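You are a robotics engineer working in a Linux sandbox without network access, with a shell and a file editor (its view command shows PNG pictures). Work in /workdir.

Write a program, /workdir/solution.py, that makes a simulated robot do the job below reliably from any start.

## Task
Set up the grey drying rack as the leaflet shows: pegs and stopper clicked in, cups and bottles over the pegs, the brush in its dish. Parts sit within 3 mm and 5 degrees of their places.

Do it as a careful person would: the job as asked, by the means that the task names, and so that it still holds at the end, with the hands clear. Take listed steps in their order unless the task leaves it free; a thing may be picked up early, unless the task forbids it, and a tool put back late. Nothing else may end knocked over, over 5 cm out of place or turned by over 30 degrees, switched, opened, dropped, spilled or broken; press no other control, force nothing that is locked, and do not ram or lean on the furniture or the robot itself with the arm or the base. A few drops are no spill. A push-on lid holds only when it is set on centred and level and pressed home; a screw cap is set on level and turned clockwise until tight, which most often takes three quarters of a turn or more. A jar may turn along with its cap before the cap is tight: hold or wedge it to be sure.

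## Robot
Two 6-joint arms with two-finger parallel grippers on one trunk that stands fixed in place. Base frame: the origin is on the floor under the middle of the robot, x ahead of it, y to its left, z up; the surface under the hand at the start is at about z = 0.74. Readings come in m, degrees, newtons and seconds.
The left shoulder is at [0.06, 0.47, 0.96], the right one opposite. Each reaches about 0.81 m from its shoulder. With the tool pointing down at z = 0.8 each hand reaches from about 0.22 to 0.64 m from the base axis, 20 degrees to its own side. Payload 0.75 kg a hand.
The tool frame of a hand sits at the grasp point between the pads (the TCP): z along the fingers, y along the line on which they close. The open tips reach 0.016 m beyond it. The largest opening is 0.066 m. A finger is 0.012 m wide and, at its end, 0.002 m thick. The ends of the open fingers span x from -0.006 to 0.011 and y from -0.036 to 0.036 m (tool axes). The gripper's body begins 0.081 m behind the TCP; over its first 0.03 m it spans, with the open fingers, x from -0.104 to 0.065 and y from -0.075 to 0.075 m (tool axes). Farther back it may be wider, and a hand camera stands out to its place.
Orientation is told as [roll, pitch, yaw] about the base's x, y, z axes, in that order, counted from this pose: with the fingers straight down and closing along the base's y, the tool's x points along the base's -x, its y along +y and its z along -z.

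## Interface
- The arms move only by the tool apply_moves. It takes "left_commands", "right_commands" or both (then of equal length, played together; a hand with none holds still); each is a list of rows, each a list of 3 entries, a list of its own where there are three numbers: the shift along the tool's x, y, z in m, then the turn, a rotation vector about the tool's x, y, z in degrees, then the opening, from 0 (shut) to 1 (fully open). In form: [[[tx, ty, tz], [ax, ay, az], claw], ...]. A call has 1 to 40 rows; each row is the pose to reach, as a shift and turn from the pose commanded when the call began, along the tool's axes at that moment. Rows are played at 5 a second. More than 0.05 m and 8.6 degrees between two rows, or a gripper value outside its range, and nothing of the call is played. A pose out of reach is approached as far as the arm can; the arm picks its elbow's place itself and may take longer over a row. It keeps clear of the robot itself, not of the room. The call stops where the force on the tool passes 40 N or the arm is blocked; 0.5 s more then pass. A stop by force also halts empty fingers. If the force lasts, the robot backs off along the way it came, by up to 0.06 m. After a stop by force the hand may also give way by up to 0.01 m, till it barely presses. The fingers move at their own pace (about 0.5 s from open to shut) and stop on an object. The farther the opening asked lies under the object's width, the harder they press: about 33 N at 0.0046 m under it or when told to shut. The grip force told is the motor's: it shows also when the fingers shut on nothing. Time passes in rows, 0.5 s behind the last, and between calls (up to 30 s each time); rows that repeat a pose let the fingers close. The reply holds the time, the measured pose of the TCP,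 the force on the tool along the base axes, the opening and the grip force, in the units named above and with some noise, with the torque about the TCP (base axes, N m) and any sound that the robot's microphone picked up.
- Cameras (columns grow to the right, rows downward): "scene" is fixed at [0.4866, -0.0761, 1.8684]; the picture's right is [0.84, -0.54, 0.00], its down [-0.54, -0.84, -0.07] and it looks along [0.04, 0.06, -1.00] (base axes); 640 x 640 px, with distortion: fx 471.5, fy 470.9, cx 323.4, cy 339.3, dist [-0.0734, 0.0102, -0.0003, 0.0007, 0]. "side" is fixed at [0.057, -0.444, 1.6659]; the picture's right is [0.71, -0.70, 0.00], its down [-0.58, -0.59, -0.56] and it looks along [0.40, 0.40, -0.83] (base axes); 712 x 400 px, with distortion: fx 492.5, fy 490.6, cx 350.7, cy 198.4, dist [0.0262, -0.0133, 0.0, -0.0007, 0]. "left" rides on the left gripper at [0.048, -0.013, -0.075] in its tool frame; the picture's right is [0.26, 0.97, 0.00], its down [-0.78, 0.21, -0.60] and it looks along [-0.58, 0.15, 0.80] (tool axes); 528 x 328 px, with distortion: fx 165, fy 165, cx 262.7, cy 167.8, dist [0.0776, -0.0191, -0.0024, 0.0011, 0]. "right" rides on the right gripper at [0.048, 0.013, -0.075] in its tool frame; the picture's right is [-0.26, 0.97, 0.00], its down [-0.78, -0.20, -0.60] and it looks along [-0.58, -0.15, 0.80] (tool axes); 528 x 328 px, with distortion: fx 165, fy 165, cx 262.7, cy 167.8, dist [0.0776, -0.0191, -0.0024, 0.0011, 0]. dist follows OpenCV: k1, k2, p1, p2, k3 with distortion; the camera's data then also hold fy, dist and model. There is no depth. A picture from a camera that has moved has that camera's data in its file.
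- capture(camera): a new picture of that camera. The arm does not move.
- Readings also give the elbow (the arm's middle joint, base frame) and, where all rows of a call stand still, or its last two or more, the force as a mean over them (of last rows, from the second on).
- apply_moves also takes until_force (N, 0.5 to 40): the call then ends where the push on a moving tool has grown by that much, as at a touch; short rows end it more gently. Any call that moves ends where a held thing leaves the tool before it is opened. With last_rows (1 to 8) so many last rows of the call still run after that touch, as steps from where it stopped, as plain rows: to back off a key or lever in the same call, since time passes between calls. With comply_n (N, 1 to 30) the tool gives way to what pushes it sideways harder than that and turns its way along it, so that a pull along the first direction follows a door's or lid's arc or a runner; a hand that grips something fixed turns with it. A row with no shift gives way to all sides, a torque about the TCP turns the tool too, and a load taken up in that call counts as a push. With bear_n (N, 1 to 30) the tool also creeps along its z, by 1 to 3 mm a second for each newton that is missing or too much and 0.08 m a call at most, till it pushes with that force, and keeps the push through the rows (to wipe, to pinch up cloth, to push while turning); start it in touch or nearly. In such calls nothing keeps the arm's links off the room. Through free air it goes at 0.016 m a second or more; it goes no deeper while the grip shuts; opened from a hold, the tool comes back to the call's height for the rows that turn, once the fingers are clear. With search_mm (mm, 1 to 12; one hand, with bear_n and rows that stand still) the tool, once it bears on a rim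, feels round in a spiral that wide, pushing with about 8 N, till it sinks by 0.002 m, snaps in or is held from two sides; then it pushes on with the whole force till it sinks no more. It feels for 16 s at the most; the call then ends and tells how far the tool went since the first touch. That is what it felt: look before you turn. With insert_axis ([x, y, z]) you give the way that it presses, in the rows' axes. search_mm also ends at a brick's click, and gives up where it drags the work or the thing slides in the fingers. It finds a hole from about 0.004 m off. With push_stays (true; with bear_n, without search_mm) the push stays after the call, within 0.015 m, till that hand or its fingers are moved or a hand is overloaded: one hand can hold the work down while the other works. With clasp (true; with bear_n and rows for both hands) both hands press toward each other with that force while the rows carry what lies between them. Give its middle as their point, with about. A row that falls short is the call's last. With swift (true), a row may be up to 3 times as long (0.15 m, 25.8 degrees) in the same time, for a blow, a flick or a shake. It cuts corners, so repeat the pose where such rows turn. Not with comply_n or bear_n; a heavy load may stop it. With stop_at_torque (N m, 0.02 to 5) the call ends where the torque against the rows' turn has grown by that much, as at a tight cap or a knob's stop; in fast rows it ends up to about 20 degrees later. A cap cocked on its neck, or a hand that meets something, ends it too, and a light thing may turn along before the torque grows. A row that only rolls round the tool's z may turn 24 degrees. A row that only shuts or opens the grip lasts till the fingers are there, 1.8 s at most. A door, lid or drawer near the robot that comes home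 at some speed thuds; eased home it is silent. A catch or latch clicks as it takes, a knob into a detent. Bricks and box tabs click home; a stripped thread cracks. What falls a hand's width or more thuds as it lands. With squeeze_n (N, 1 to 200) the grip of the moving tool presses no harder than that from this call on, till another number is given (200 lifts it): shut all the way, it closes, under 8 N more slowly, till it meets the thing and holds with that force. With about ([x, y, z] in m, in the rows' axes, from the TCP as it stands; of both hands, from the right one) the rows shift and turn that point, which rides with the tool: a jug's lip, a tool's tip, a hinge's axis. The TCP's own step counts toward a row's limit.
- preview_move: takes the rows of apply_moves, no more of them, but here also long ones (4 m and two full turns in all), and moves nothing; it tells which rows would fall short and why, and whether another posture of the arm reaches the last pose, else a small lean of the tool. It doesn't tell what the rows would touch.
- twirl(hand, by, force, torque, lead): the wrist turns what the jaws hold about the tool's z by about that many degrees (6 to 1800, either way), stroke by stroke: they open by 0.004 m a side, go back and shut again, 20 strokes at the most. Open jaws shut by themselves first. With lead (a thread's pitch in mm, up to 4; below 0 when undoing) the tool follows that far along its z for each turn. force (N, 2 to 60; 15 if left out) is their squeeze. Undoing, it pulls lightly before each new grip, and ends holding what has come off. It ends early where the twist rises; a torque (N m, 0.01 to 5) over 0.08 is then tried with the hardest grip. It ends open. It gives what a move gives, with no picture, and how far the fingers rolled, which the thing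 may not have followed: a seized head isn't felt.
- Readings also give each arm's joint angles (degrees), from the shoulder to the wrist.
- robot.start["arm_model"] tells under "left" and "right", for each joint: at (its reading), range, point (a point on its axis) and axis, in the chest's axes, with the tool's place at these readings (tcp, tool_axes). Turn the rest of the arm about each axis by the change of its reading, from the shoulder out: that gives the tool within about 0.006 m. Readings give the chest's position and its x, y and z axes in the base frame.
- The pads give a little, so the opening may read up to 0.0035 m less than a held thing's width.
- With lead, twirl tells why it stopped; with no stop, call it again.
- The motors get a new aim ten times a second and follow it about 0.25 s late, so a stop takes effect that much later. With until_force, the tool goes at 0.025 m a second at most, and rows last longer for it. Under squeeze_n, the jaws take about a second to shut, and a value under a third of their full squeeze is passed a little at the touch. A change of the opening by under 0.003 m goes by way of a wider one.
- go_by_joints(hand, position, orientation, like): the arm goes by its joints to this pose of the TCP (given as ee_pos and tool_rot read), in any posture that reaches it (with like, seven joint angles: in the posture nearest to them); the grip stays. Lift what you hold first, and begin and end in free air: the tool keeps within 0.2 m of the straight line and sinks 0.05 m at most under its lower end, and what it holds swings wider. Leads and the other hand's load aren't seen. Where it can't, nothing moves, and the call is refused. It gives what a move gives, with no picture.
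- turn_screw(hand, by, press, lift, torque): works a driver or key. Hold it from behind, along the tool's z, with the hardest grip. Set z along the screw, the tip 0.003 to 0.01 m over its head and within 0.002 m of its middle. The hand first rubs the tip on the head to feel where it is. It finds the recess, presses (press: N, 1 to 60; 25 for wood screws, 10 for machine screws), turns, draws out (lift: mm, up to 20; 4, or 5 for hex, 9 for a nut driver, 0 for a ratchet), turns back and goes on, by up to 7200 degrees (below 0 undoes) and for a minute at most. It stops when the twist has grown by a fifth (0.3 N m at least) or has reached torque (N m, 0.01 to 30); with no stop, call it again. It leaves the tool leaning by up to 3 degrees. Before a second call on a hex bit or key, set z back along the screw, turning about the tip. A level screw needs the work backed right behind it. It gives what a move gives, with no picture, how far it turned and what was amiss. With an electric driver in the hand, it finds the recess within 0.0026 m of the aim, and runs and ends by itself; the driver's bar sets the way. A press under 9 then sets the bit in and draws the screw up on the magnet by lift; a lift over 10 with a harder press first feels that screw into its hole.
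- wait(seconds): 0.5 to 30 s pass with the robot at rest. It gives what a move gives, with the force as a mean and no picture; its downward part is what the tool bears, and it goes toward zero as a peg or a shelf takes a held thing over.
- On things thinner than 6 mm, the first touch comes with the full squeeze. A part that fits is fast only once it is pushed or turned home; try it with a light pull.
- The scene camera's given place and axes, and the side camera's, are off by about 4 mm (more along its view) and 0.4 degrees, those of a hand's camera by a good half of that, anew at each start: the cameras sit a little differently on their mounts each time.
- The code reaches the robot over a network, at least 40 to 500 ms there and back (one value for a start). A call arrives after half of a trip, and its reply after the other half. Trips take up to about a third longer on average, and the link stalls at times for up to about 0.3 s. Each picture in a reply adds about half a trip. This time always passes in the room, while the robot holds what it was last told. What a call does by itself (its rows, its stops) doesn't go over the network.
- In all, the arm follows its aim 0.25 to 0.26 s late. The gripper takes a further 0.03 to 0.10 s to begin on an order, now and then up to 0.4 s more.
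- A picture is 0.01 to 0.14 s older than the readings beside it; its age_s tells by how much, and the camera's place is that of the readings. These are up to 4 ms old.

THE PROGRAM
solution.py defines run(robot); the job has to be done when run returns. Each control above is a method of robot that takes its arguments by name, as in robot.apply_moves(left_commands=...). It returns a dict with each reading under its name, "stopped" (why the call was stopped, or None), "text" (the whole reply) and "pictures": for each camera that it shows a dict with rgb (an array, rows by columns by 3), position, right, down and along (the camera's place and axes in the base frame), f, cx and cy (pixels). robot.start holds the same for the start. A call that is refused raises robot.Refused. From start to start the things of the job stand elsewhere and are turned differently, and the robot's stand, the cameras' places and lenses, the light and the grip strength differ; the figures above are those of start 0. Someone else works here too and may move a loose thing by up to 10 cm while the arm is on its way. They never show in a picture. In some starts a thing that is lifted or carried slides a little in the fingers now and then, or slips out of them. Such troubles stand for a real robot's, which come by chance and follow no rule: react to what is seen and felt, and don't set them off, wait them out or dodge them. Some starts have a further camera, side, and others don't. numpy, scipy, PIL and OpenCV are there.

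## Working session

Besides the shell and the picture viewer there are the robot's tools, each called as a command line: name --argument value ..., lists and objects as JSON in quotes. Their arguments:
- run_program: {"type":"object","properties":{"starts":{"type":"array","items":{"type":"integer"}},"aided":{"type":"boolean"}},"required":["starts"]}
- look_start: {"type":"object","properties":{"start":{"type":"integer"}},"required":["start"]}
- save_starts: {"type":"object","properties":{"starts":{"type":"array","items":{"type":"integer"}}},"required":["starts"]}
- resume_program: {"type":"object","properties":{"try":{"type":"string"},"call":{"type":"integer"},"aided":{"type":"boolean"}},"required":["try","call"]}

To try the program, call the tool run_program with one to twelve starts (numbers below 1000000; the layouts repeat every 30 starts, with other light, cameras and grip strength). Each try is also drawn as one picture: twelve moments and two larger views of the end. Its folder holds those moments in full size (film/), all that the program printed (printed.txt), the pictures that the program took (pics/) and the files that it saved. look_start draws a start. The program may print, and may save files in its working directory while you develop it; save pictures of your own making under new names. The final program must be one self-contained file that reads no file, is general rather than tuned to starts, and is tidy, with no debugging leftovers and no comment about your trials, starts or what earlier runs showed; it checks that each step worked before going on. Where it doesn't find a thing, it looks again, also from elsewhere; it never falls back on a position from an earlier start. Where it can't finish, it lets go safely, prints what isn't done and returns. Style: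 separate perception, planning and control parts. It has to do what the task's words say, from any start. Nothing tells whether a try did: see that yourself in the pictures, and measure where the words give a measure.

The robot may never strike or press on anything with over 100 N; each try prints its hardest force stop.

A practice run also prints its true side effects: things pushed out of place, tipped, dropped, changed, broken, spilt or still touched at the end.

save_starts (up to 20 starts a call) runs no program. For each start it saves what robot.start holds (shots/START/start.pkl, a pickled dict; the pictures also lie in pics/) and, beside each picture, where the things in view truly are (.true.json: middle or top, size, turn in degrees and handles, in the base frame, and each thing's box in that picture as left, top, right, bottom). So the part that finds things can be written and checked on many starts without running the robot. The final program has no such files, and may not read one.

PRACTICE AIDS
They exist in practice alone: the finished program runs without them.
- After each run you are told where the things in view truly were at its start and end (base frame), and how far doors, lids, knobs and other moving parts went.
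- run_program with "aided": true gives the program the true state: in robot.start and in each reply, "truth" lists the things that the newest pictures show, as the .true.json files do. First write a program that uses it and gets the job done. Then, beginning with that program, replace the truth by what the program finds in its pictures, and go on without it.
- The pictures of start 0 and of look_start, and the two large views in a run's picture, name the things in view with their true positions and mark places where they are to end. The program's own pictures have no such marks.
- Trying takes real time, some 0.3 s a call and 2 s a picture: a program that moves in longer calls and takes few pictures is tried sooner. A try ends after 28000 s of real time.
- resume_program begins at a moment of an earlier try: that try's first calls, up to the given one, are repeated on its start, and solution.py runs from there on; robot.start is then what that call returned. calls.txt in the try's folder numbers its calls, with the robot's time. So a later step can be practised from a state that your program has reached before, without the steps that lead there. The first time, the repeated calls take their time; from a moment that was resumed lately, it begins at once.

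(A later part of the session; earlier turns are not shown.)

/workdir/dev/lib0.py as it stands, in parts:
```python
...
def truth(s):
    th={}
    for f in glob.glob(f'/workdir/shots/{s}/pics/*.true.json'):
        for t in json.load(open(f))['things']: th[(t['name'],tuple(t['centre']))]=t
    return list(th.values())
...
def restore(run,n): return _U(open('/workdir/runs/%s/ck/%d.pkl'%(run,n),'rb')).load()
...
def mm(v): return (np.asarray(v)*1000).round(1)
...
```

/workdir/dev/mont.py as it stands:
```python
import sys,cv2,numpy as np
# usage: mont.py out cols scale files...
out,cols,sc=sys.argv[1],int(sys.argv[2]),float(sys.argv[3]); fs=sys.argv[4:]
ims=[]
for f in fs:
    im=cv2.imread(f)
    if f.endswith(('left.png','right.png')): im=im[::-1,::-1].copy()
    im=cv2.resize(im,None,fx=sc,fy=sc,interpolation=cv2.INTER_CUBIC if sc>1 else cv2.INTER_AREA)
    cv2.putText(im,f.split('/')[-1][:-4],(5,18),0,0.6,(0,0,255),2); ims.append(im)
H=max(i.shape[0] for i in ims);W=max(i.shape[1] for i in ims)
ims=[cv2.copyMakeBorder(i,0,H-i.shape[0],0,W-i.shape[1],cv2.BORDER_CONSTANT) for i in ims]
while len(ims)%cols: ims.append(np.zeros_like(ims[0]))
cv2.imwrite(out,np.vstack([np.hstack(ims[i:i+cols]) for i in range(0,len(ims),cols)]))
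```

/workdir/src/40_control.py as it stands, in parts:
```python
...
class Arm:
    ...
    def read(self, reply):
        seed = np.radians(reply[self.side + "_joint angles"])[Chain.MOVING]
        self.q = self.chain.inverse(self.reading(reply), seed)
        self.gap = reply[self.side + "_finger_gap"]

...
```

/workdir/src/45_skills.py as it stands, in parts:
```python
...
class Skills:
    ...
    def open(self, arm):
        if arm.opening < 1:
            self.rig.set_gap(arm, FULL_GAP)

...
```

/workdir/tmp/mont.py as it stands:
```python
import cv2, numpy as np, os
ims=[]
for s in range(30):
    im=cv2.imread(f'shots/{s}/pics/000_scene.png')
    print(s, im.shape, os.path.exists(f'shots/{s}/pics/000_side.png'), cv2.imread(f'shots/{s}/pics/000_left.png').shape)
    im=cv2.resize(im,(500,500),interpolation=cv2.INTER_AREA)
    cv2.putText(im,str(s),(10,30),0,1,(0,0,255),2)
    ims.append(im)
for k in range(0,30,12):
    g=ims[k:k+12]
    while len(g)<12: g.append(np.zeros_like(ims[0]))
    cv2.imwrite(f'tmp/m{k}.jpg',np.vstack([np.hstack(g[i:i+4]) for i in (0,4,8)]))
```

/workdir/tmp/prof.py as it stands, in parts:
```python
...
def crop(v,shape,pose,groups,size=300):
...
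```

View /workdir/tmp/a.png

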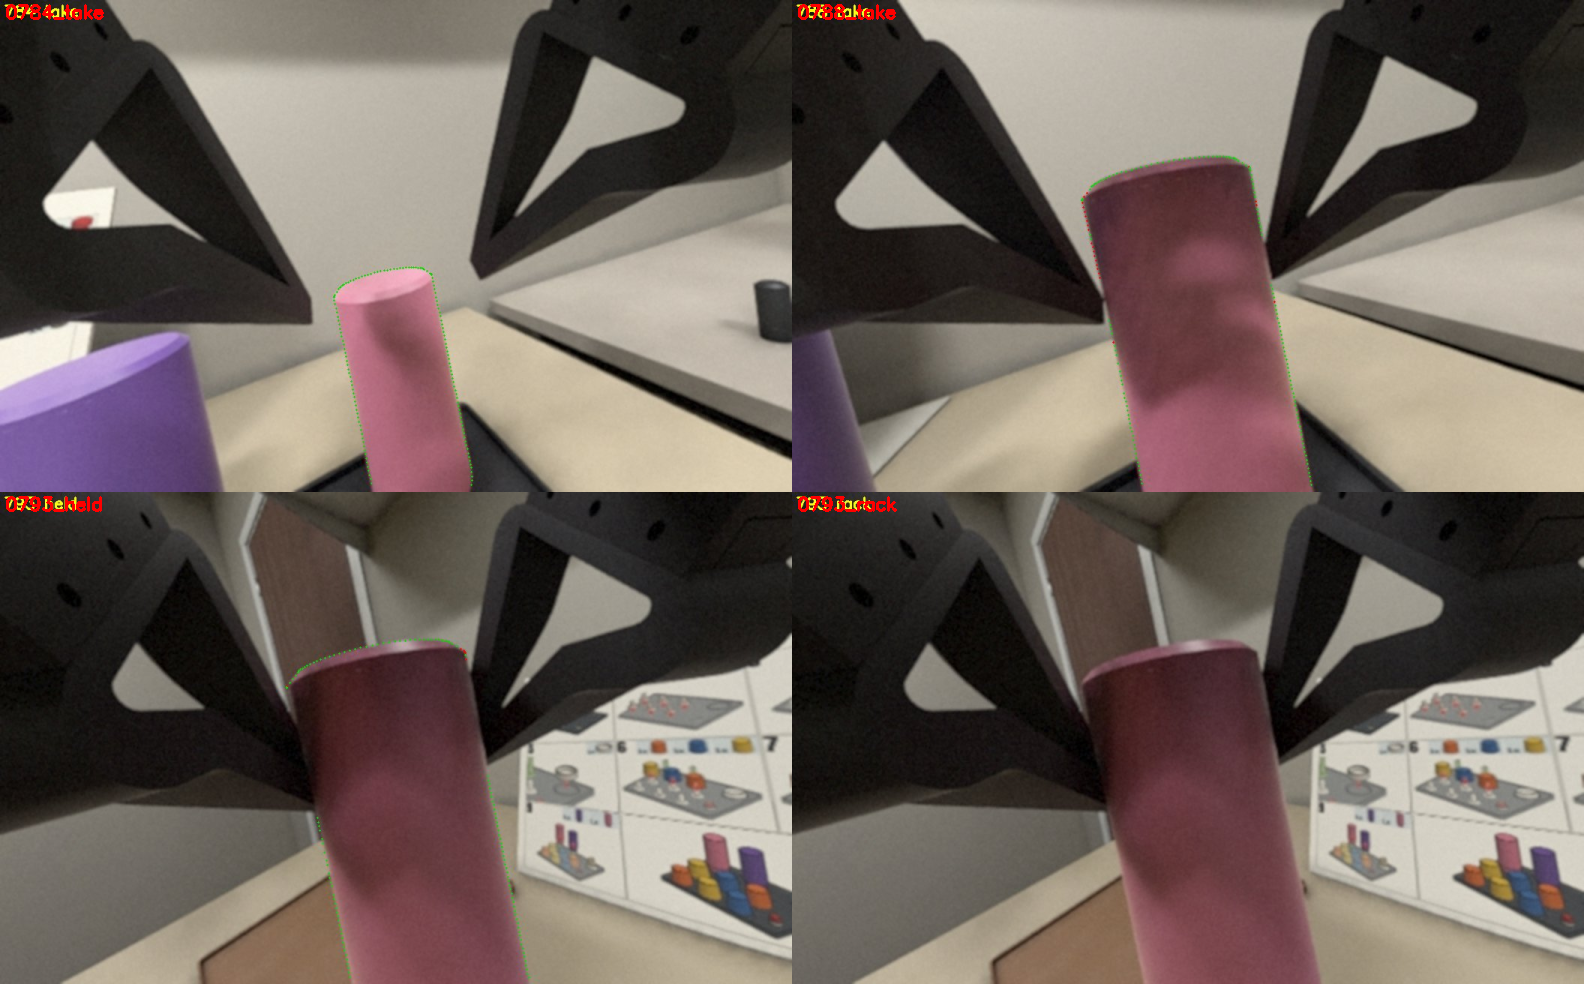

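```bash
cd /workdir && grep -h "result\|TROUBLE" runs/011_start{0,4,5,7}/log.txt | grep -v "rack is not" | cut -c1-150; for s in 3 6; do tail -n 32 runs/011_start$s/log.txt | head -20 | cut -c1-150; done; ls runs/011_start0/pics | head; grep -n "" runs/011_start0/calls.txt | sed -n 370,374p
```

```text
 372  707.8 result dish [ 0.1 -0.  -0.1] [-0. -0.  0.] 0.80 | free [ 0.4  0.2 -0.1] [-1.5  3.   0. ] 0.94
 387  728.4 result dish [-0.  -0.2  0.1] [-0. -0.  0.] 0.79 | free [ 0.4  0.  -0.1] [-1.6  2.7  0. ] 0.92
 406  754.2 result dish [-0.  -0.2  0. ] [-0. -0.  0.] 0.80 | free [ 0.2 -0.2  0.1] [-2.3  2.5  0. ] 0.95
 425  781.2 result dish [ 0.2 -0.1 -0.1] [-0. -0. -0.] 0.76 | free [ 0.6  0.2 -0. ] [-1.7  3.5  0. ] 0.96
 440  803.5 TROUBLE the dish does not sit right
 460  836.6 result dish [ 0.4 -0.7 -0. ] [ 0.  0. -0.] 0.78 | free [ 0.2 -0.6  0.6] [-2.5  3.5  0. ] 0.95
 479  862.9 result dish [ 0.1  0.4 -0.2] [0. 0. 0.] 0.79 | free [ 0.5  0.7 -0.2] [-0.8  3.   0. ] 0.95
 494  883.8 result dish [-0.1 -0.1  0.1] [-0. -0.  0.] 0.78 | free [0.2 0.  0.2] [-1.6  3.6  0. ] 0.95
 510  906.1 result dish [ 0.1  0.3 -0.1] [-0.  0. -0.] 0.80 | free [0.3 0.4 0. ] [-1.   2.9  0. ] 0.96
 526  929.1 TROUBLE the dish does not sit right
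 548  965.3 result dish [ 0.1 -0.5 -0.2] [ 0.  0. -0.] 0.78 | free [ 0.2 -0.3  0.1] [-2.2  3.5  0. ] 0.97
 565  988.7 result dish [-0.1 -0.  -0.1] [-0.  0. -0.] 0.77 | free [0.2 0.2 0.1] [-1.5  3.7  0. ] 0.95
 580 1009.1 result dish [0.1 0.1 0. ] [ 0. -0.  0.] 0.78 | free [0.4 0.4 0.1] [-1.2  3.1  0. ] 0.96
 601 1038.6 result dish [ 0.7 -1.  -0.1] [ 0.  0. -0.] 0.76 | free [ 0.6 -0.9 -0.1] [0.3 0.5 0. ] 0.78
 621 1075.6 result yellow cup [ 0.8 -1.1 -0.7] [0. 0. 0.] 0.97 | free [ 0.8 -0.9 -1.1] [0.  0.3 0. ] 0.99
 643 1116.9 result blue cup [-0.1 -0.4 -0.9] [ 0. -0. -0.] 0.97 | free [ 0.1 -0.3 -1.5] [-0.6  0.3  0. ] 0.98
 661 1148.6 result orange cup [-0.1  0.6 -0.7] [ 0. -0. -0.] 0.96 | free [ 0.   0.7 -1.4] [-0.5  0.7  0. ] 0.97
 686 1191.7 result orange cup [-0.4 -1.  -1. ] [0. 0. 0.] 0.97 | free [-0.3 -0.7 -1.6] [ 0.4 -0.   0. ] 0.98
 705 1228.7 result yellow cup [-0.  -0.3 -0.7] [ 0. -0.  0.] 0.95 | free [ 0.1 -0.1 -1.6] [-0.8  0.4  0. ] 0.98
 725 1266.8 result blue cup [ 1.2 -0.5 -0.7] [ 0. -0. -0.] 0.91 | free [ 1.3 -0.3 -0.9] [ 0.6 -0.3 -0. ] 0.91
 745 1300.6 result brush [2.9 1.7 0.3] [-0. -0.  0.] 0.69 | free [ 1.  -0.   1.4] [-1.5  1.3 -0. ] 0.68
 764 1326.4 result brush [1.7 0.9 0.3] [-0.  0.  0.] 0.69 | free [-0.1 -0.8  2.1] [-1.   0.8 -0. ] 0.72
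 781 1350.2 result brush [0.1 0.6 0.2] [-0. -0. -0.] 0.78 | free [-0.1  0.2  1.9] [ 0.5 -1.3  0. ] 0.77
  84  165.8 TROUBLE the brush is not where it was
 391  728.7 result dish [-0.1 -0.6 -0.6] [-0.  0. -0.] 0.80 | free [ 0.2 -0.5 -0.6] [-1.5  3.2  0. ] 0.95
 407  750.0 result dish [ 0.3 -0.6 -0.6] [-0.  0.  0.] 0.80 | free [ 0.4 -0.5 -0.5] [-1.8  2.7  0. ] 0.97
 423  771.2 result dish [-0.2 -0.5 -0.5] [-0.  0. -0.] 0.78 | free [ 0.2 -0.3 -0.6] [-2.   3.2  0. ] 0.93
 439  793.1 result dish [ 0.   0.  -0.6] [-0.  0. -0.] 0.81 | free [ 0.3  0.1 -0.6] [-1.1  2.7  0. ] 0.97
 456  816.8 TROUBLE the dish does not sit right
 479  852.9 result dish [-0.2 -0.7 -0.5] [-0.  0. -0.] 0.77 | free [ 0.3 -0.3 -0.5] [-1.5  3.5  0. ] 0.93
 496  875.2 result dish [ 0.2 -0.4 -0.8] [-0.  0. -0.] 0.77 | free [ 0.2 -0.2 -0.3] [-1.6  3.8  0. ] 0.96
 511  894.9 result dish [ 0.7  0.4 -0.8] [-0.  0.  0.] 0.92 | free [ 0.7  0.3 -0.7] [-0.8  1.5  0. ] 1.00
 530  928.6 result yellow cup [0.9 1.3 0.2] [0. 0. 0.] 0.99 | free [0.7 1.3 0.2] [ 0.2  0.7 -0. ] 1.00
 551  967.5 result blue cup [ 0.4 -0.1 -0.4] [ 0. -0. -0.] 0.97 | free [ 0.5 -0.1 -0.5] [ 0.1 -0.2  0. ] 0.97
 570  999.7 result orange cup [-0.4  0.2 -0.7] [ 0. -0. -0.] 0.96 | free [-0.4  0.4 -1.4] [-0.4  0.8  0. ] 0.99
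 592 1037.8 result orange cup [2.5 2.4 0.3] [ 0.  0. -0.] 0.99 | free [2.5 2.4 0.6] [ 0.6 -0.1  0. ] 0.99
 606 1057.1 result orange cup [1.3 0.7 0.2] [-0.  0.  0.] 0.98 | free [1.2 0.7 0.5] [0.6 0.  0. ] 0.98
 626 1094.5 result yellow cup [-1.2 -0.5 -0.1] [-0. -0.  0.] 0.99 | free [-1.2 -0.6 -0. ] [-0.2 -0.  -0. ] 0.99
 649 1134.6 result blue cup [ 0.1  0.7 -0.7] [ 0. -0. -0.] 0.93 | free [ 0.3  0.9 -0.6] [ 0.8 -0.7  0. ] 0.95
 670 1168.5 result brush [1.4 1.3 0.5] [-0.  0.  0.] 0.83 | free [1.1 0.9 1.1] [-0.4  0.   0. ] 0.86
 686 1189.8 result brush [0.8 0.3 0.2] [-0. -0.  0.] 0.80 | free [0.9 0.5 1.2] [ 0.7 -1.1  0. ] 0.82
 363  608.9 TROUBLE the stopper does not go on
 371  627.9 TROUBLE in recovery the rack cannot be made out
 372  627.9 TROUBLE in recovery the rack cannot be made out
 373  627.9 TROUBLE in recovery the rack cannot be made out
 415  699.1 result dish [-0.1 -0.4  0.2] [-0. -0.  0.] 0.80 | free [ 0.2 -0.2  0.3] [-1.1  3.2  0. ] 0.93
 432  719.8 result dish [-0.  -0.6  0.1] [ 0. -0. -0.] 0.76 | free [ 0.4 -0.3  0.1] [-1.4  2.8  0. ] 0.94
 451  742.6 result dish [-0.1 -0.9 -0.1] [-0. -0.  0.] 0.77 | free [ 0.2 -0.6 -0.1] [-1.7  3.2  0. ] 0.92
 467  761.1 result dish [ 0.1 -0.7  0.2] [ 0. -0.  0.] 0.78 | free [ 0.2 -0.6  0.5] [-1.9  3.2  0. ] 0.95
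 482  779.8 TROUBLE the dish does not sit right
 511  819.8 result dish [-0.3 -0.7  0.1] [ 0. -0.  0.] 0.76 | free [ 0.1 -0.4  0.2] [-1.   3.3  0. ] 0.96
 527  839.3 result dish [ 0.  -0.9 -0.1] [0. 0. 0.] 0.75 | free [ 0.1 -0.5  0.3] [-1.  4.  0.] 0.95
 543  858.4 result dish [-0.2 -0.9  0. ] [0. 0. 0.] 0.76 | free [-0.1 -0.4  0.5] [-1.2  4.2  0. ] 0.96
 559  877.7 result dish [-0.  -0.1  0. ] [ 0.  0. -0.] 0.77 | free [0.2 0.1 0.2] [-0.8  3.5  0. ] 0.96
 577  900.8 TROUBLE the dish does not sit right
 602  936.2 result dish [-0.1 -0.9  0. ] [0. 0. 0.] 0.76 | free [-0.1 -0.7  0.5] [-1.4  4.1  0. ] 0.96
 620  957.6 result dish [ 0.8  0.1 -0. ] [-0.  0.  0.] 0.88 | free [0.5 0.  0.4] [-0.9  2.4  0. ] 0.97
 640  990.0 result yellow cup [-0.  -0.5 -0.8] [ 0. -0. -0.] 0.95 | free [ 0.2 -0.  -1.7] [-0.1  0.1 -0. ] 0.97
 663 1027.6 result blue cup [-1.8 -0.4 -0.9] [ 0. -0. -0.] 0.86 | free [-1.4  0.1 -1.8] [-0.4 -0.4 -0. ] 0.91
 683 1051.5 result blue cup [-0.7 -0.2 -0.8] [-0. -0. -0.] 0.93 | free [-0.5 -0.1 -1.4] [-0.6 -0.2 -0. ] 0.95
 705 1084.6 result orange cup [ 0.1 -0.4 -0.9] [ 0. -0. -0.] 0.99 | free [ 0.3 -0.4 -1.3] [-0.4 -0.1  0. ] 0.99
 726 1117.6 result orange cup [-2.8 -1.1 -1.1] [ 0. -0. -0.] 0.98 | free [-2.6 -0.6 -2. ] [ 0.7 -0.3 -0. ] 0.98
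 743 1138.4 result orange cup [-1.8 -1.3 -1.3] [ 0. -0. -0.] 0.96 | free [-1.7 -0.7 -2.1] [ 0.7 -0.2  0. ] 0.97
 757 1155.8 result orange cup [-1.1 -0.5 -1.2] [ 0. -0. -0.] 0.99 | free [-0.8  0.1 -2.4] [ 0.5 -0.1 -0. ] 0.99
 776 1189.6 result yellow cup [-0.4  2.  -0.8] [-0. -0. -0.] 0.78 | free [-0.1  2.3 -1.9] [-0.8 -0.4 -0. ] 0.89
 797 1214.8 result yellow cup [-1.2  0.8 -0.9] [ 0. -0. -0.] 0.88 | free [-0.9  1.1 -1.6] [-0.2 -0.5 -0. ] 0.90
 821 1253.3 result blue cup [-0.4 -1.4 -0.7] [ 0. -0. -0.] 0.89 | free [ 0.1 -1.1 -1.1] [ 0.3 -0.7  0. ] 0.89
 842 1284.0 result brush [1.2 0.6 0.3] [-0.  0. -0.] 0.79 | free [0.6 0.1 1.7] [ 0.3 -0.4 -0. ] 0.79
 862 1329.2 TROUBLE in recovery the rack cannot be made out
 863 1329.2 TROUBLE in recovery the rack cannot be made out
 864 1329.2 TROUBLE in recovery the rack cannot be made out
 882 1374.4 TROUBLE in recovery the rack cannot be made out
 883 1374.4 TROUBLE in recovery the rack cannot be made out
 884 1374.4 TROUBLE in recovery the rack cannot be made out
 903 1420.0 TROUBLE in recovery the rack cannot be made out
 904 1420.0 TROUBLE in recovery the rack cannot be made out
 905 1420.0 TROUBLE in recovery the rack cannot be made out
 924 1465.9 TROUBLE in recovery the rack cannot be made out
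 925 1465.9 TROUBLE in recovery the rack cannot be made out
 926 1465.9 TROUBLE in recovery the rack cannot be made out
 945 1512.2 TROUBLE in recovery the rack cannot be made out
 946 1512.2 TROUBLE in recovery the rack cannot be made out
 947 1512.2 TROUBLE in recovery the rack cannot be made out
 965 1556.9 TROUBLE in recovery the rack cannot be made out
 966 1556.9 TROUBLE in recovery the rack cannot be made out
 967 1556.9 TROUBLE in recovery the rack cannot be made out
 375  591.5 result dish [-0.4 -0.9 -0.4] [-0. -0.  0.] 0.76 | free [-0.  -0.7 -0.4] [-2.1  3.4  0. ] 0.95
 391  608.3 result dish [-0.  -0.3 -0.3] [-0.  0. -0.] 0.78 | free [ 0.3 -0.  -0.2] [-1.3  3.   0. ] 0.96
 406  623.6 result dish [-0.1 -0.2 -0.5] [-0.  0. -0.] 0.78 | free [ 0.2 -0.2 -0.5] [-1.3  2.1  0. ] 0.97
 423  650.0 result yellow cup [0.8 1.1 0.3] [0. 0. 0.] 1.00 | free [0.7 1.2 0.5] [0.5 0.2 0. ] 1.00
 440  678.7 result blue cup [-0.4  0.  -0.3] [-0. -0. -0.] 0.93 | free [-0.3  0.  -0.6] [-0.4 -0.3 -0. ] 0.95
 457  702.6 result orange cup [ 1.1  1.2 -0.5] [ 0. -0. -0.] 0.99 | free [ 1.2  1.2 -1. ] [-0.6  0.4  0. ] 1.00
 476  730.1 result orange cup [2.6 1.8 0.3] [ 0.  0. -0.] 0.98 | free [2.6 1.8 0.6] [ 0.8 -0.1  0. ] 0.98
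 488  743.0 result orange cup [2.8 1.1 0.1] [ 0.  0. -0.] 0.98 | free [2.8 1.1 0.5] [ 0.9 -0.2  0. ] 0.98
 507  763.0 result orange cup [1.6 1.  0.3] [ 0.  0. -0.] 0.98 | free [1.5 1.1 0.5] [ 0.7 -0.1  0. ] 0.99
 520  776.9 result orange cup [1.7 0.6 0.3] [ 0.  0. -0.] 0.98 | free [1.6 0.7 0.5] [ 0.5 -0.1  0. ] 0.98
 539  805.8 result yellow cup [-0.4  0.5 -0. ] [-0. -0. -0.] 0.97 | free [-0.3  0.3 -0.5] [-1.5  0.3 -0. ] 0.95
 558  835.1 result blue cup [ 1.3  3.  -0.2] [-0. -0. -0.] 0.94 | free [ 1.5  2.9 -0.1] [ 0.3 -0.6  0. ] 0.92
 575  853.2 result blue cup [ 0.   0.7 -0.3] [ 0. -0. -0.] 0.93 | free [ 0.2  0.7 -0.4] [ 0.1 -0.5  0. ] 0.95
 595  879.8 result brush [2.2 1.8 0.3] [-0.  0.  0.] 0.76 | free [0.5 0.5 2.1] [-0.3  0.5  0. ] 0.87
 610  895.6 result brush [1.5 1.2 0.5] [-0.  0.  0.] 0.80 | free [0.9 1.  1.4] [-0.1  0.3 -0. ] 0.86
 626  912.3 result brush [ 0.2 -0.8  0.2] [-0. -0.  0.] 0.75 | free [ 0.1 -1.2  2.1] [ 0.7 -1.5  0. ] 0.79
 663  992.1 TROUBLE in recovery the rack cannot be made out
 738 1152.5 TROUBLE in recovery the rack cannot be made out
 739 1152.5 TROUBLE in recovery the rack cannot be made out
 740 1152.5 TROUBLE in recovery the rack cannot be made out
  44   77.4 rack located (array([530.3,   7.7, 753.3]), 2.2, 0.84)
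  44   77.4 CHECKPOINT 44 ready
  45   77.4 survey: missing []
  46   77.4 survey: missing []
  46   77.4 PLAN dish [609.2 304.2 744. ] left 20 -17 -64 cost 0.0
  48   85.0 take dish [ 1.2 -0.2  0.9] 1.00 119 0.64
  51   88.8 take dish [0.2 0.1 0.1] 0.96 130 0.54
  52   90.2 at grasp [-0.9 -0.1 -1.1] [-0.2  0.2  0.1]
  53   91.8 gap 54.9 expected 57.6 [-0.6 -0.5 -1. ] [-0.2  0.1  0.4]
  56   98.5 held [-0.1 -0.5  0.3] [-0.7 -0.   0. ] 0.76 85 gap 54.9
  57  100.7 set down [-0.3  1.5  0.5] [0.3 0.  0.1] [-4.3, 8.7, 4.1]
  60  104.0 survey: missing []
  61  104.0 survey: missing []
  61  104.0 PLAN dish [290.   0. 740.] right 15 64 39 cost 0.0
  64  116.4 take dish [-8.6  3.8 -0. ] 0.05 5 -0.02
  64  116.4 TROUBLE the dish is not where it was
  67  123.0 rack located (array([530.3,   7.7, 753.3]), 2.2, 0.85)
  68  123.0 survey: missing ['dish']
  68  123.0 TROUBLE the dish is not in sight
  69  123.0 rack located (array([530.3,   7.7, 753.2]), 2.2, 0.84)
  44   74.5 rack located (array([530.9,   8.2, 753.6]), -5.7, 0.77)
  44   74.5 CHECKPOINT 44 ready
  45   74.5 survey: missing []
  46   74.5 survey: missing []
  46   74.5 PLAN dish [597.1 253.9 744. ] left 20 -22 -64 cost 0.0
  48   81.7 take dish [-0.9  0.3 -0.2] 0.99 114 0.73
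  51   85.3 take dish [ 0.  -0.2 -0.5] 0.91 117 0.58
  52   86.6 at grasp [ 0.3 -0.1 -0.3] [-0.  -0.1  0.1]
  53   88.1 gap 56.1 expected 57.6 [ 1.4 -1.5 -0.2] [-0.1 -0.1 -0.3]
  56   94.5 held [ 1.1 -1.5  0.2] [ 0.  -0.1 -0. ] 0.77 85 gap 55.4
  57   96.9 set down [-0.6 -1.2  0.8] [-0.  -0.1 -0.2] [0.4, -0.5, 3.2]
  60  100.5 survey: missing []
  61  100.5 survey: missing []
  61  100.5 PLAN dish [290.   0. 740.] right 15 64 39 cost 0.0
  64  112.4 take dish [-5.4  4.4  0. ] 0.10 11 -0.04
  64  112.4 TROUBLE the dish is not where it was
  67  118.8 rack located (array([530.9,   8.2, 753.6]), -5.7, 0.78)
  68  118.8 survey: missing ['dish']
  68  118.8 TROUBLE the dish is not in sight
  69  118.8 rack located (array([530.9,   8.2, 753.6]), -5.7, 0.77)
000_left.json
000_left.png
000_right.json
000_right.png
000_scene.json
000_scene.png
000_side.json
000_side.png
003_scene.json
003_scene.png
370:370 705.8 s apply_moves
371:371 707.8 s apply_moves
372:372 708.2 s capture
373:373 710.1 s apply_moves
374:374 710.5 s capture
```

```bash
cd /workdir && cat > dev/crop.py <<'E'
import sys,cv2,numpy as np
# usage: crop.py out cols scale x0,y0,x1,y1 files...
out,cols,sc=sys.argv[1],int(sys.argv[2]),float(sys.argv[3]); b=list(map(int,sys.argv[4].split(','))); ims=[]
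for f in sys.argv[5:]:
    im=cv2.imread(f)
    if f.endswith(('left.png','right.png')): im=cv2.resize(im[::-1,::-1],None,fx=2,fy=2,interpolation=cv2.INTER_CUBIC)
    im=cv2.resize(im[b[1]:b[3],b[0]:b[2]],None,fx=sc,fy=sc,interpolation=cv2.INTER_CUBIC if sc>1 else cv2.INTER_AREA)
    p=f.split('/'); cv2.putText(im,p[1][-7:].split('t')[-1]+' '+p[-1][:-4],(5,18),0,0.6,(0,0,255),2); ims.append(im)
while len(ims)%cols: ims.append(np.zeros_like(ims[0]))
cv2.imwrite(out,np.vstack([np.hstack(ims[i:i+cols]) for i in range(0,len(ims),cols)]))
E
R=runs/011_start; python dev/crop.py tmp/a.png 3 1.1 310,250,750,656 ${R}0/shots/0372_result.jpg ${R}0/shots/0367_held.jpg ${R}0/shots/0745_result.jpg ${R}4/shots/0592_result.jpg ${R}5/shots/0726_result.jpg ${R}5/shots/0776_result.jpg; grep -n "rack located" runs/011_start5/log.txt runs/011_start7/log.txt | cut -c1-140 | head -30
```

```text
runs/011_start5/log.txt:1:   3    3.8 rack located (array([546.8,   0.2, 753.4]), 3.2, 0.77)
runs/011_start5/log.txt:12:  24   41.5 rack located (array([546.8,   0.2, 753.4]), 3.2, 0.76)
runs/011_start5/log.txt:22:  44   77.8 rack located (array([546.8,   0.2, 753.4]), 3.2, 0.77)
runs/011_start5/log.txt:69: 127  236.7 rack located (array([391.4,   5.3, 753.4]), 3.7, 0.79)
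runs/011_start5/log.txt:238: 371  627.9 rack located (array([380.4,  12.5, 753.4]), -1.7, 0.35)
runs/011_start5/log.txt:240: 372  627.9 rack located (array([380.4,  12.5, 753.5]), -1.7, 0.35)
runs/011_start5/log.txt:242: 373  627.9 rack located (array([380.3,  12.5, 753.5]), -1.7, 0.35)
runs/011_start5/log.txt:312: 485  785.6 rack located (array([391.7,   5. , 753.3]), 3.7, 0.85)
runs/011_start5/log.txt:364: 580  906.7 rack located (array([391.7,   5.1, 753.3]), 3.7, 0.85)
runs/011_start5/log.txt:534: 862 1329.2 rack located (array([380.2,   9.5, 753.5]), 6.5, 0.28)
runs/011_start5/log.txt:536: 863 1329.2 rack located (array([380.3,   9.7, 753.5]), 6.4, 0.27)
runs/011_start5/log.txt:538: 864 1329.2 rack located (array([381.5,   9.7, 753.5]), 6.3, 0.28)
runs/011_start5/log.txt:551: 882 1374.4 rack located (array([380.8,   9.9, 753.5]), 6.5, 0.26)
runs/011_start5/log.txt:553: 883 1374.4 rack located (array([380.5,  10.3, 753.4]), 6.4, 0.25)
runs/011_start5/log.txt:555: 884 1374.4 rack located (array([380.1,   9.6, 753.5]), 6.4, 0.28)
runs/011_start5/log.txt:568: 903 1420.0 rack located (array([380.2,   9.9, 753.5]), 6.4, 0.27)
runs/011_start5/log.txt:570: 904 1420.0 rack located (array([380.8,  10. , 753.5]), 6.4, 0.26)
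runs/011_start5/log.txt:572: 905 1420.0 rack located (array([380.4,   9.5, 753.5]), 6.5, 0.27)
runs/011_start5/log.txt:585: 924 1465.9 rack located (array([380.6,  10.2, 753.5]), 6.5, 0.26)
runs/011_start5/log.txt:587: 925 1465.9 rack located (array([381.4,   9.7, 753.5]), 6.6, 0.27)
runs/011_start5/log.txt:589: 926 1465.9 rack located (array([380.8,   9.7, 753.5]), 6.5, 0.28)
runs/011_start5/log.txt:602: 945 1512.2 rack located (array([380.2,  10.3, 753.5]), 6.5, 0.25)
runs/011_start5/log.txt:604: 946 1512.2 rack located (array([380.8,  10.2, 753.4]), 6.4, 0.25)
runs/011_start5/log.txt:606: 947 1512.2 rack located (array([380.2,   9.5, 753.5]), 6.5, 0.27)
runs/011_start5/log.txt:619: 965 1556.9 rack located (array([382.4,   9.7, 753.5]), 6.3, 0.28)
runs/011_start5/log.txt:621: 966 1556.9 rack located (array([380.8,  10. , 753.5]), 6.5, 0.26)
runs/011_start5/log.txt:623: 967 1556.9 rack located (array([380.3,   9.5, 753.5]), 6.5, 0.29)
runs/011_start7/log.txt:1:   3    4.0 rack located (array([577.4,  -0.4, 753.4]), 2.4, 0.79)
runs/011_start7/log.txt:12:  24   39.2 rack located (array([577.4,  -0.4, 753.4]), 2.4, 0.79)
runs/011_start7/log.txt:22:  44   73.5 rack located (array([577.4,  -0.4, 753.5]), 2.4, 0.79)
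```

View /workdir/tmp/a.png

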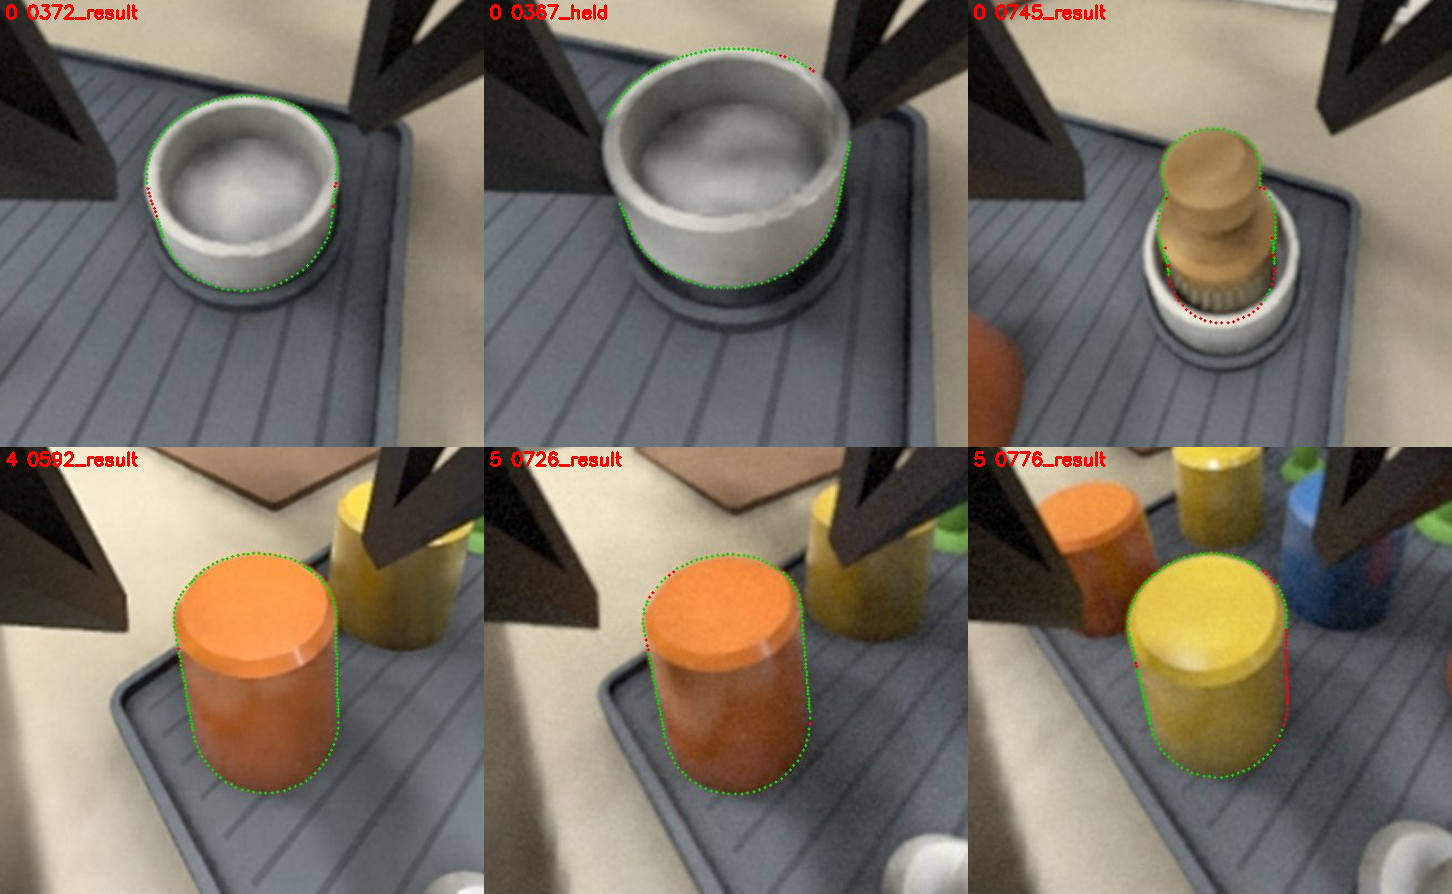

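```bash
cd /workdir && f(){ awk -v a=$2 -v b=$3 '$1>=a && $1<=b' runs/011_start$1/log.txt | grep -v "CHECK\|survey\|at grasp" | cut -c1-140; echo; }; f 4 571 606; f 5 706 726; f 7 458 488; python - <<'E'
exec(open('dev/lib0.py').read())
for s in (0,3,4,5,6,7):
    j=restore('011_start%d'%s,44); t=[t for t in truth(s) if 'rack' in t['name']][0]
    print(s,'scene-truth',mm(j.world.rack.p-t['centre']),'L',mm(j.rig.left.calibration.values[10:13]),'R',mm(j.rig.right.calibration.values[10:13]), np.degrees(j.rig.left.calibration.values[:6]),np.degrees(j.rig.right.calibration.values[:6]))
E
```

```text
 571  999.7 PLAN orange cup [ 525.5 -257.   744. ] right 20 40 69 cost 0.5
 573 1005.4 take orange cup [-1.3 -3.3 -0.8] 0.82 112 0.95
 578 1013.2 take orange cup [ 0.2  0.4 -1.5] 0.89 153 0.92
 580 1016.7 gap 51.5 expected 51.1 [1.4 1.6 0.9] [ 0.1 -0.5 -0.5]
 583 1024.3 held [0.6 0.9 0.4] [0.  0.3 0. ] 0.82 120 gap 51.5
 583 1024.3 rack seen [0.2 0.6 1.2] [ 0. -0. -0.] 0.96 149
 585 1027.5 held [ 0.1  0.  -0.1] [ 0.  -0.5  0. ] 0.97 142 gap 51.5
 585 1027.5 rack seen [0.8 0.2 1. ] [ 0.1 -0.  -0.1] 0.89 84
 588 1032.7 set down [0.6 0.6 1.5] [0. 0. 0.] [-1.5, -5.5, 3.3]
 589 1034.0 set down [1.4 1.9 1.2] [ 0.4 -0.2 -0.2] [3.1, 4.7, 4.5]
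 592 1037.8 rack seen [-0.1 -0.1  1.1] [ 0.1 -0.   0. ] 0.92 102
 592 1037.8 result orange cup [2.5 2.4 0.3] [ 0.  0. -0.] 0.99 | free [2.5 2.4 0.6] [ 0.6 -0.1  0. ] 0.99
 594 1040.0 take orange cup [-0.2  0.   0. ] 0.98 130 0.91
 597 1045.0 take orange cup [-0.3 -0.1  0.6] 0.91 158 0.77
 599 1048.6 gap 51.5 expected 51.1 [-0.5  0.4 -0.3] [ 0.  -0.2  0.6]
 601 1049.9 held [0.3 0.4 0.1] [ 0.3  0.2 -0. ] 0.96 137 gap 51.5
 601 1049.9 rack seen [ 0.2 -0.   1.2] [ 0.1 -0.  -0. ] 0.90 82
 602 1052.0 set down [-0.6 -0.7  1.2] [-0.3  0.   0.1] [10.0, 24.9, -5.8]
 603 1053.3 set down [-0.3  0.2  1.3] [ 0.3 -0.3  0.3] [6.0, 11.8, 6.0]
 606 1057.1 rack seen [-0.6 -0.1  1.3] [ 0.1 -0.   0. ] 0.91 106
 606 1057.1 result orange cup [1.3 0.7 0.2] [-0.  0.  0.] 0.98 | free [1.2 0.7 0.5] [0.6 0.  0. ] 0.98

 706 1084.6 PLAN orange cup [ 575.5 -273.9  744. ] right 25 51 68 cost 0.6
 708 1089.9 take orange cup [ 1.4 -0.4 -0.8] 0.95 125 0.88
 711 1094.3 take orange cup [0.1 0.1 0.1] 0.78 136 0.81
 714 1098.4 gap 50.9 expected 51.1 [ 0.3  1.2 -0.1] [ 0.2 -0.3  0.3]
 717 1105.8 held [0.5 0.3 0.4] [0.3 0.2 0. ] 0.74 108 gap 50.9
 717 1105.8 rack seen [-0.8 -0.4 -0.5] [-0.1  0.   0. ] 0.98 167
 719 1108.6 held [-0.2  0.   0. ] [ 0.6 -0.1 -0. ] 0.94 134 gap 50.9
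 719 1108.6 rack seen [-1.1 -0.2 -0.4] [-0.  -0.  -0.1] 0.94 92
 723 1113.9 set down [-2.  -1.1 -1.3] [-0.3  0.3 -0. ] [2.9, 6.7, -7.9]
 726 1117.6 rack seen [ 0.6  0.2 -0.5] [-0.1  0.   0.1] 0.97 168
 726 1117.6 result orange cup [-2.8 -1.1 -1.1] [ 0. -0. -0.] 0.98 | free [-2.6 -0.6 -2. ] [ 0.7 -0.3 -0. ] 0.98

 458  702.6 PLAN orange cup [ 522.9 -240.   744. ] right 25 26 68 cost 0.2
 460  707.0 take orange cup [-0.7 -0.7 -1.1] 0.89 117 0.96
 462  710.2 take orange cup [ 0.1  0.2 -1.3] 0.91 160 0.85
 464  712.9 gap 51.4 expected 51.1 [0.9 0.3 0.6] [-0.  -0.  -0.2]
 467  719.7 held [1.  0.8 0. ] [0.2 0.2 0. ] 0.75 106 gap 51.4
 467  719.7 rack seen [0.4 0.6 1.3] [-0. -0. -0.] 0.86 155
 469  722.3 held [-0.  0. -0.] [ 0.3 -0.2 -0. ] 0.96 136 gap 51.4
 469  722.3 rack seen [0.6 0.4 0.9] [ 0.1 -0.  -0.1] 0.91 89
 473  727.1 set down [1.1 0.8 1. ] [ 0.2 -0.  -0.5] [-1.3, -3.8, 0.6]
 476  730.1 rack seen [-1.  -0.4  1.3] [ 0.2 -0.   0.1] 0.88 157
 476  730.1 result orange cup [2.6 1.8 0.3] [ 0.  0. -0.] 0.98 | free [2.6 1.8 0.6] [ 0.8 -0.1  0. ] 0.98
 478  731.7 take orange cup [0.1 0.  0. ] 0.96 126 0.92
 480  734.8 take orange cup [-0.9 -0.3  0.3] 0.86 153 0.81
 482  737.4 gap 51.5 expected 51.1 [-1.   0.7 -0.4] [-0.1 -0.   0.3]
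 484  738.5 held [ 0.8 -0.   0.4] [ 0.4  0.  -0. ] 0.96 135 gap 51.5
 484  738.5 rack seen [1.1 0.2 1.2] [ 0.1 -0.  -0. ] 0.88 84
 484  738.5 set down [-0.5  0.5  1.3] [0.2 0.4 0.2] [5.7, 15.3, -7.3]
 485  739.8 set down [0.6 0.1 1.3] [-0.1 -0.1 -0.3] [-1.6, -5.6, 3.3]
 488  743.0 rack seen [-1.1  0.1  1.2] [ 0.1 -0.   0.1] 0.79 150
 488  743.0 result orange cup [2.8 1.1 0.1] [ 0.  0. -0.] 0.98 | free [2.8 1.1 0.5] [ 0.9 -0.2  0. ] 0.98

0 scene-truth [2.1 6.3 0.5] L [-2.5  6.8 -0. ] R [ 3.5  4.5 -0.4] [-0.7  -0.09  0.25  1.92 -0.87  1.81] [-0.12  0.12 -0.21  0.87  0.64  2.16]
3 scene-truth [-2.7  3.7  0.5] L [-12.5   8.7  -0.4] R [ 1.2  6.8 -0.4] [-0.28 -0.11 -0.27  2.23 -3.26  3.04] [ 0.43  0.23  0.06 -1.84  1.82  2.41]
4 scene-truth [0.4 4.9 0.5] L [-3.6  9.5  0.3] R [-0.7  4.3 -0.4] [-1.86 -0.34  0.26  5.66 -1.08 -2.16] [ 0.06  0.02  0.39 -0.19 -0.73 -3.89]
5 scene-truth [15.8 -4.8  0.5] L [15.9  1.2 -1.6] R [10.3 -2.9 -0. ] [-0.68  0.27 -0.45  2.69  0.18  1.68] [-0.18  0.06 -0.12 -0.14 -0.87 -1.13]
6 scene-truth [ 5.9 -3.7  0.5] L [6.8 3.2 0.1] R [ 2.6 -2.1 -1. ] [-0.71 -0.01  0.07  3.63 -0.41 -1.63] [ 0.06  0.02 -0.52 -0.55  0.23  4.56]
7 scene-truth [ 4.4 -0.4  0.5] L [ 6.6 -3.7 -0.4] R [11.2  0.5 -1.2] [ 0.63  0.64 -0.43 -3.    2.01 -2.63] [ 0.97  0.66 -0.43 -3.    2.86  2.6 ]
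```

```bash
cd /workdir && python dev/mont.py tmp/a.png 3 0.55 $(ls runs/011_start4/shots/*_rack.jpg | awk -F'[/_]' '$5>=571 && $5<=592') $(ls runs/011_start5/shots/*_rack.jpg | awk -F'[/_]' '$5>=706 && $5<=726')
```

```text
(no output)
```

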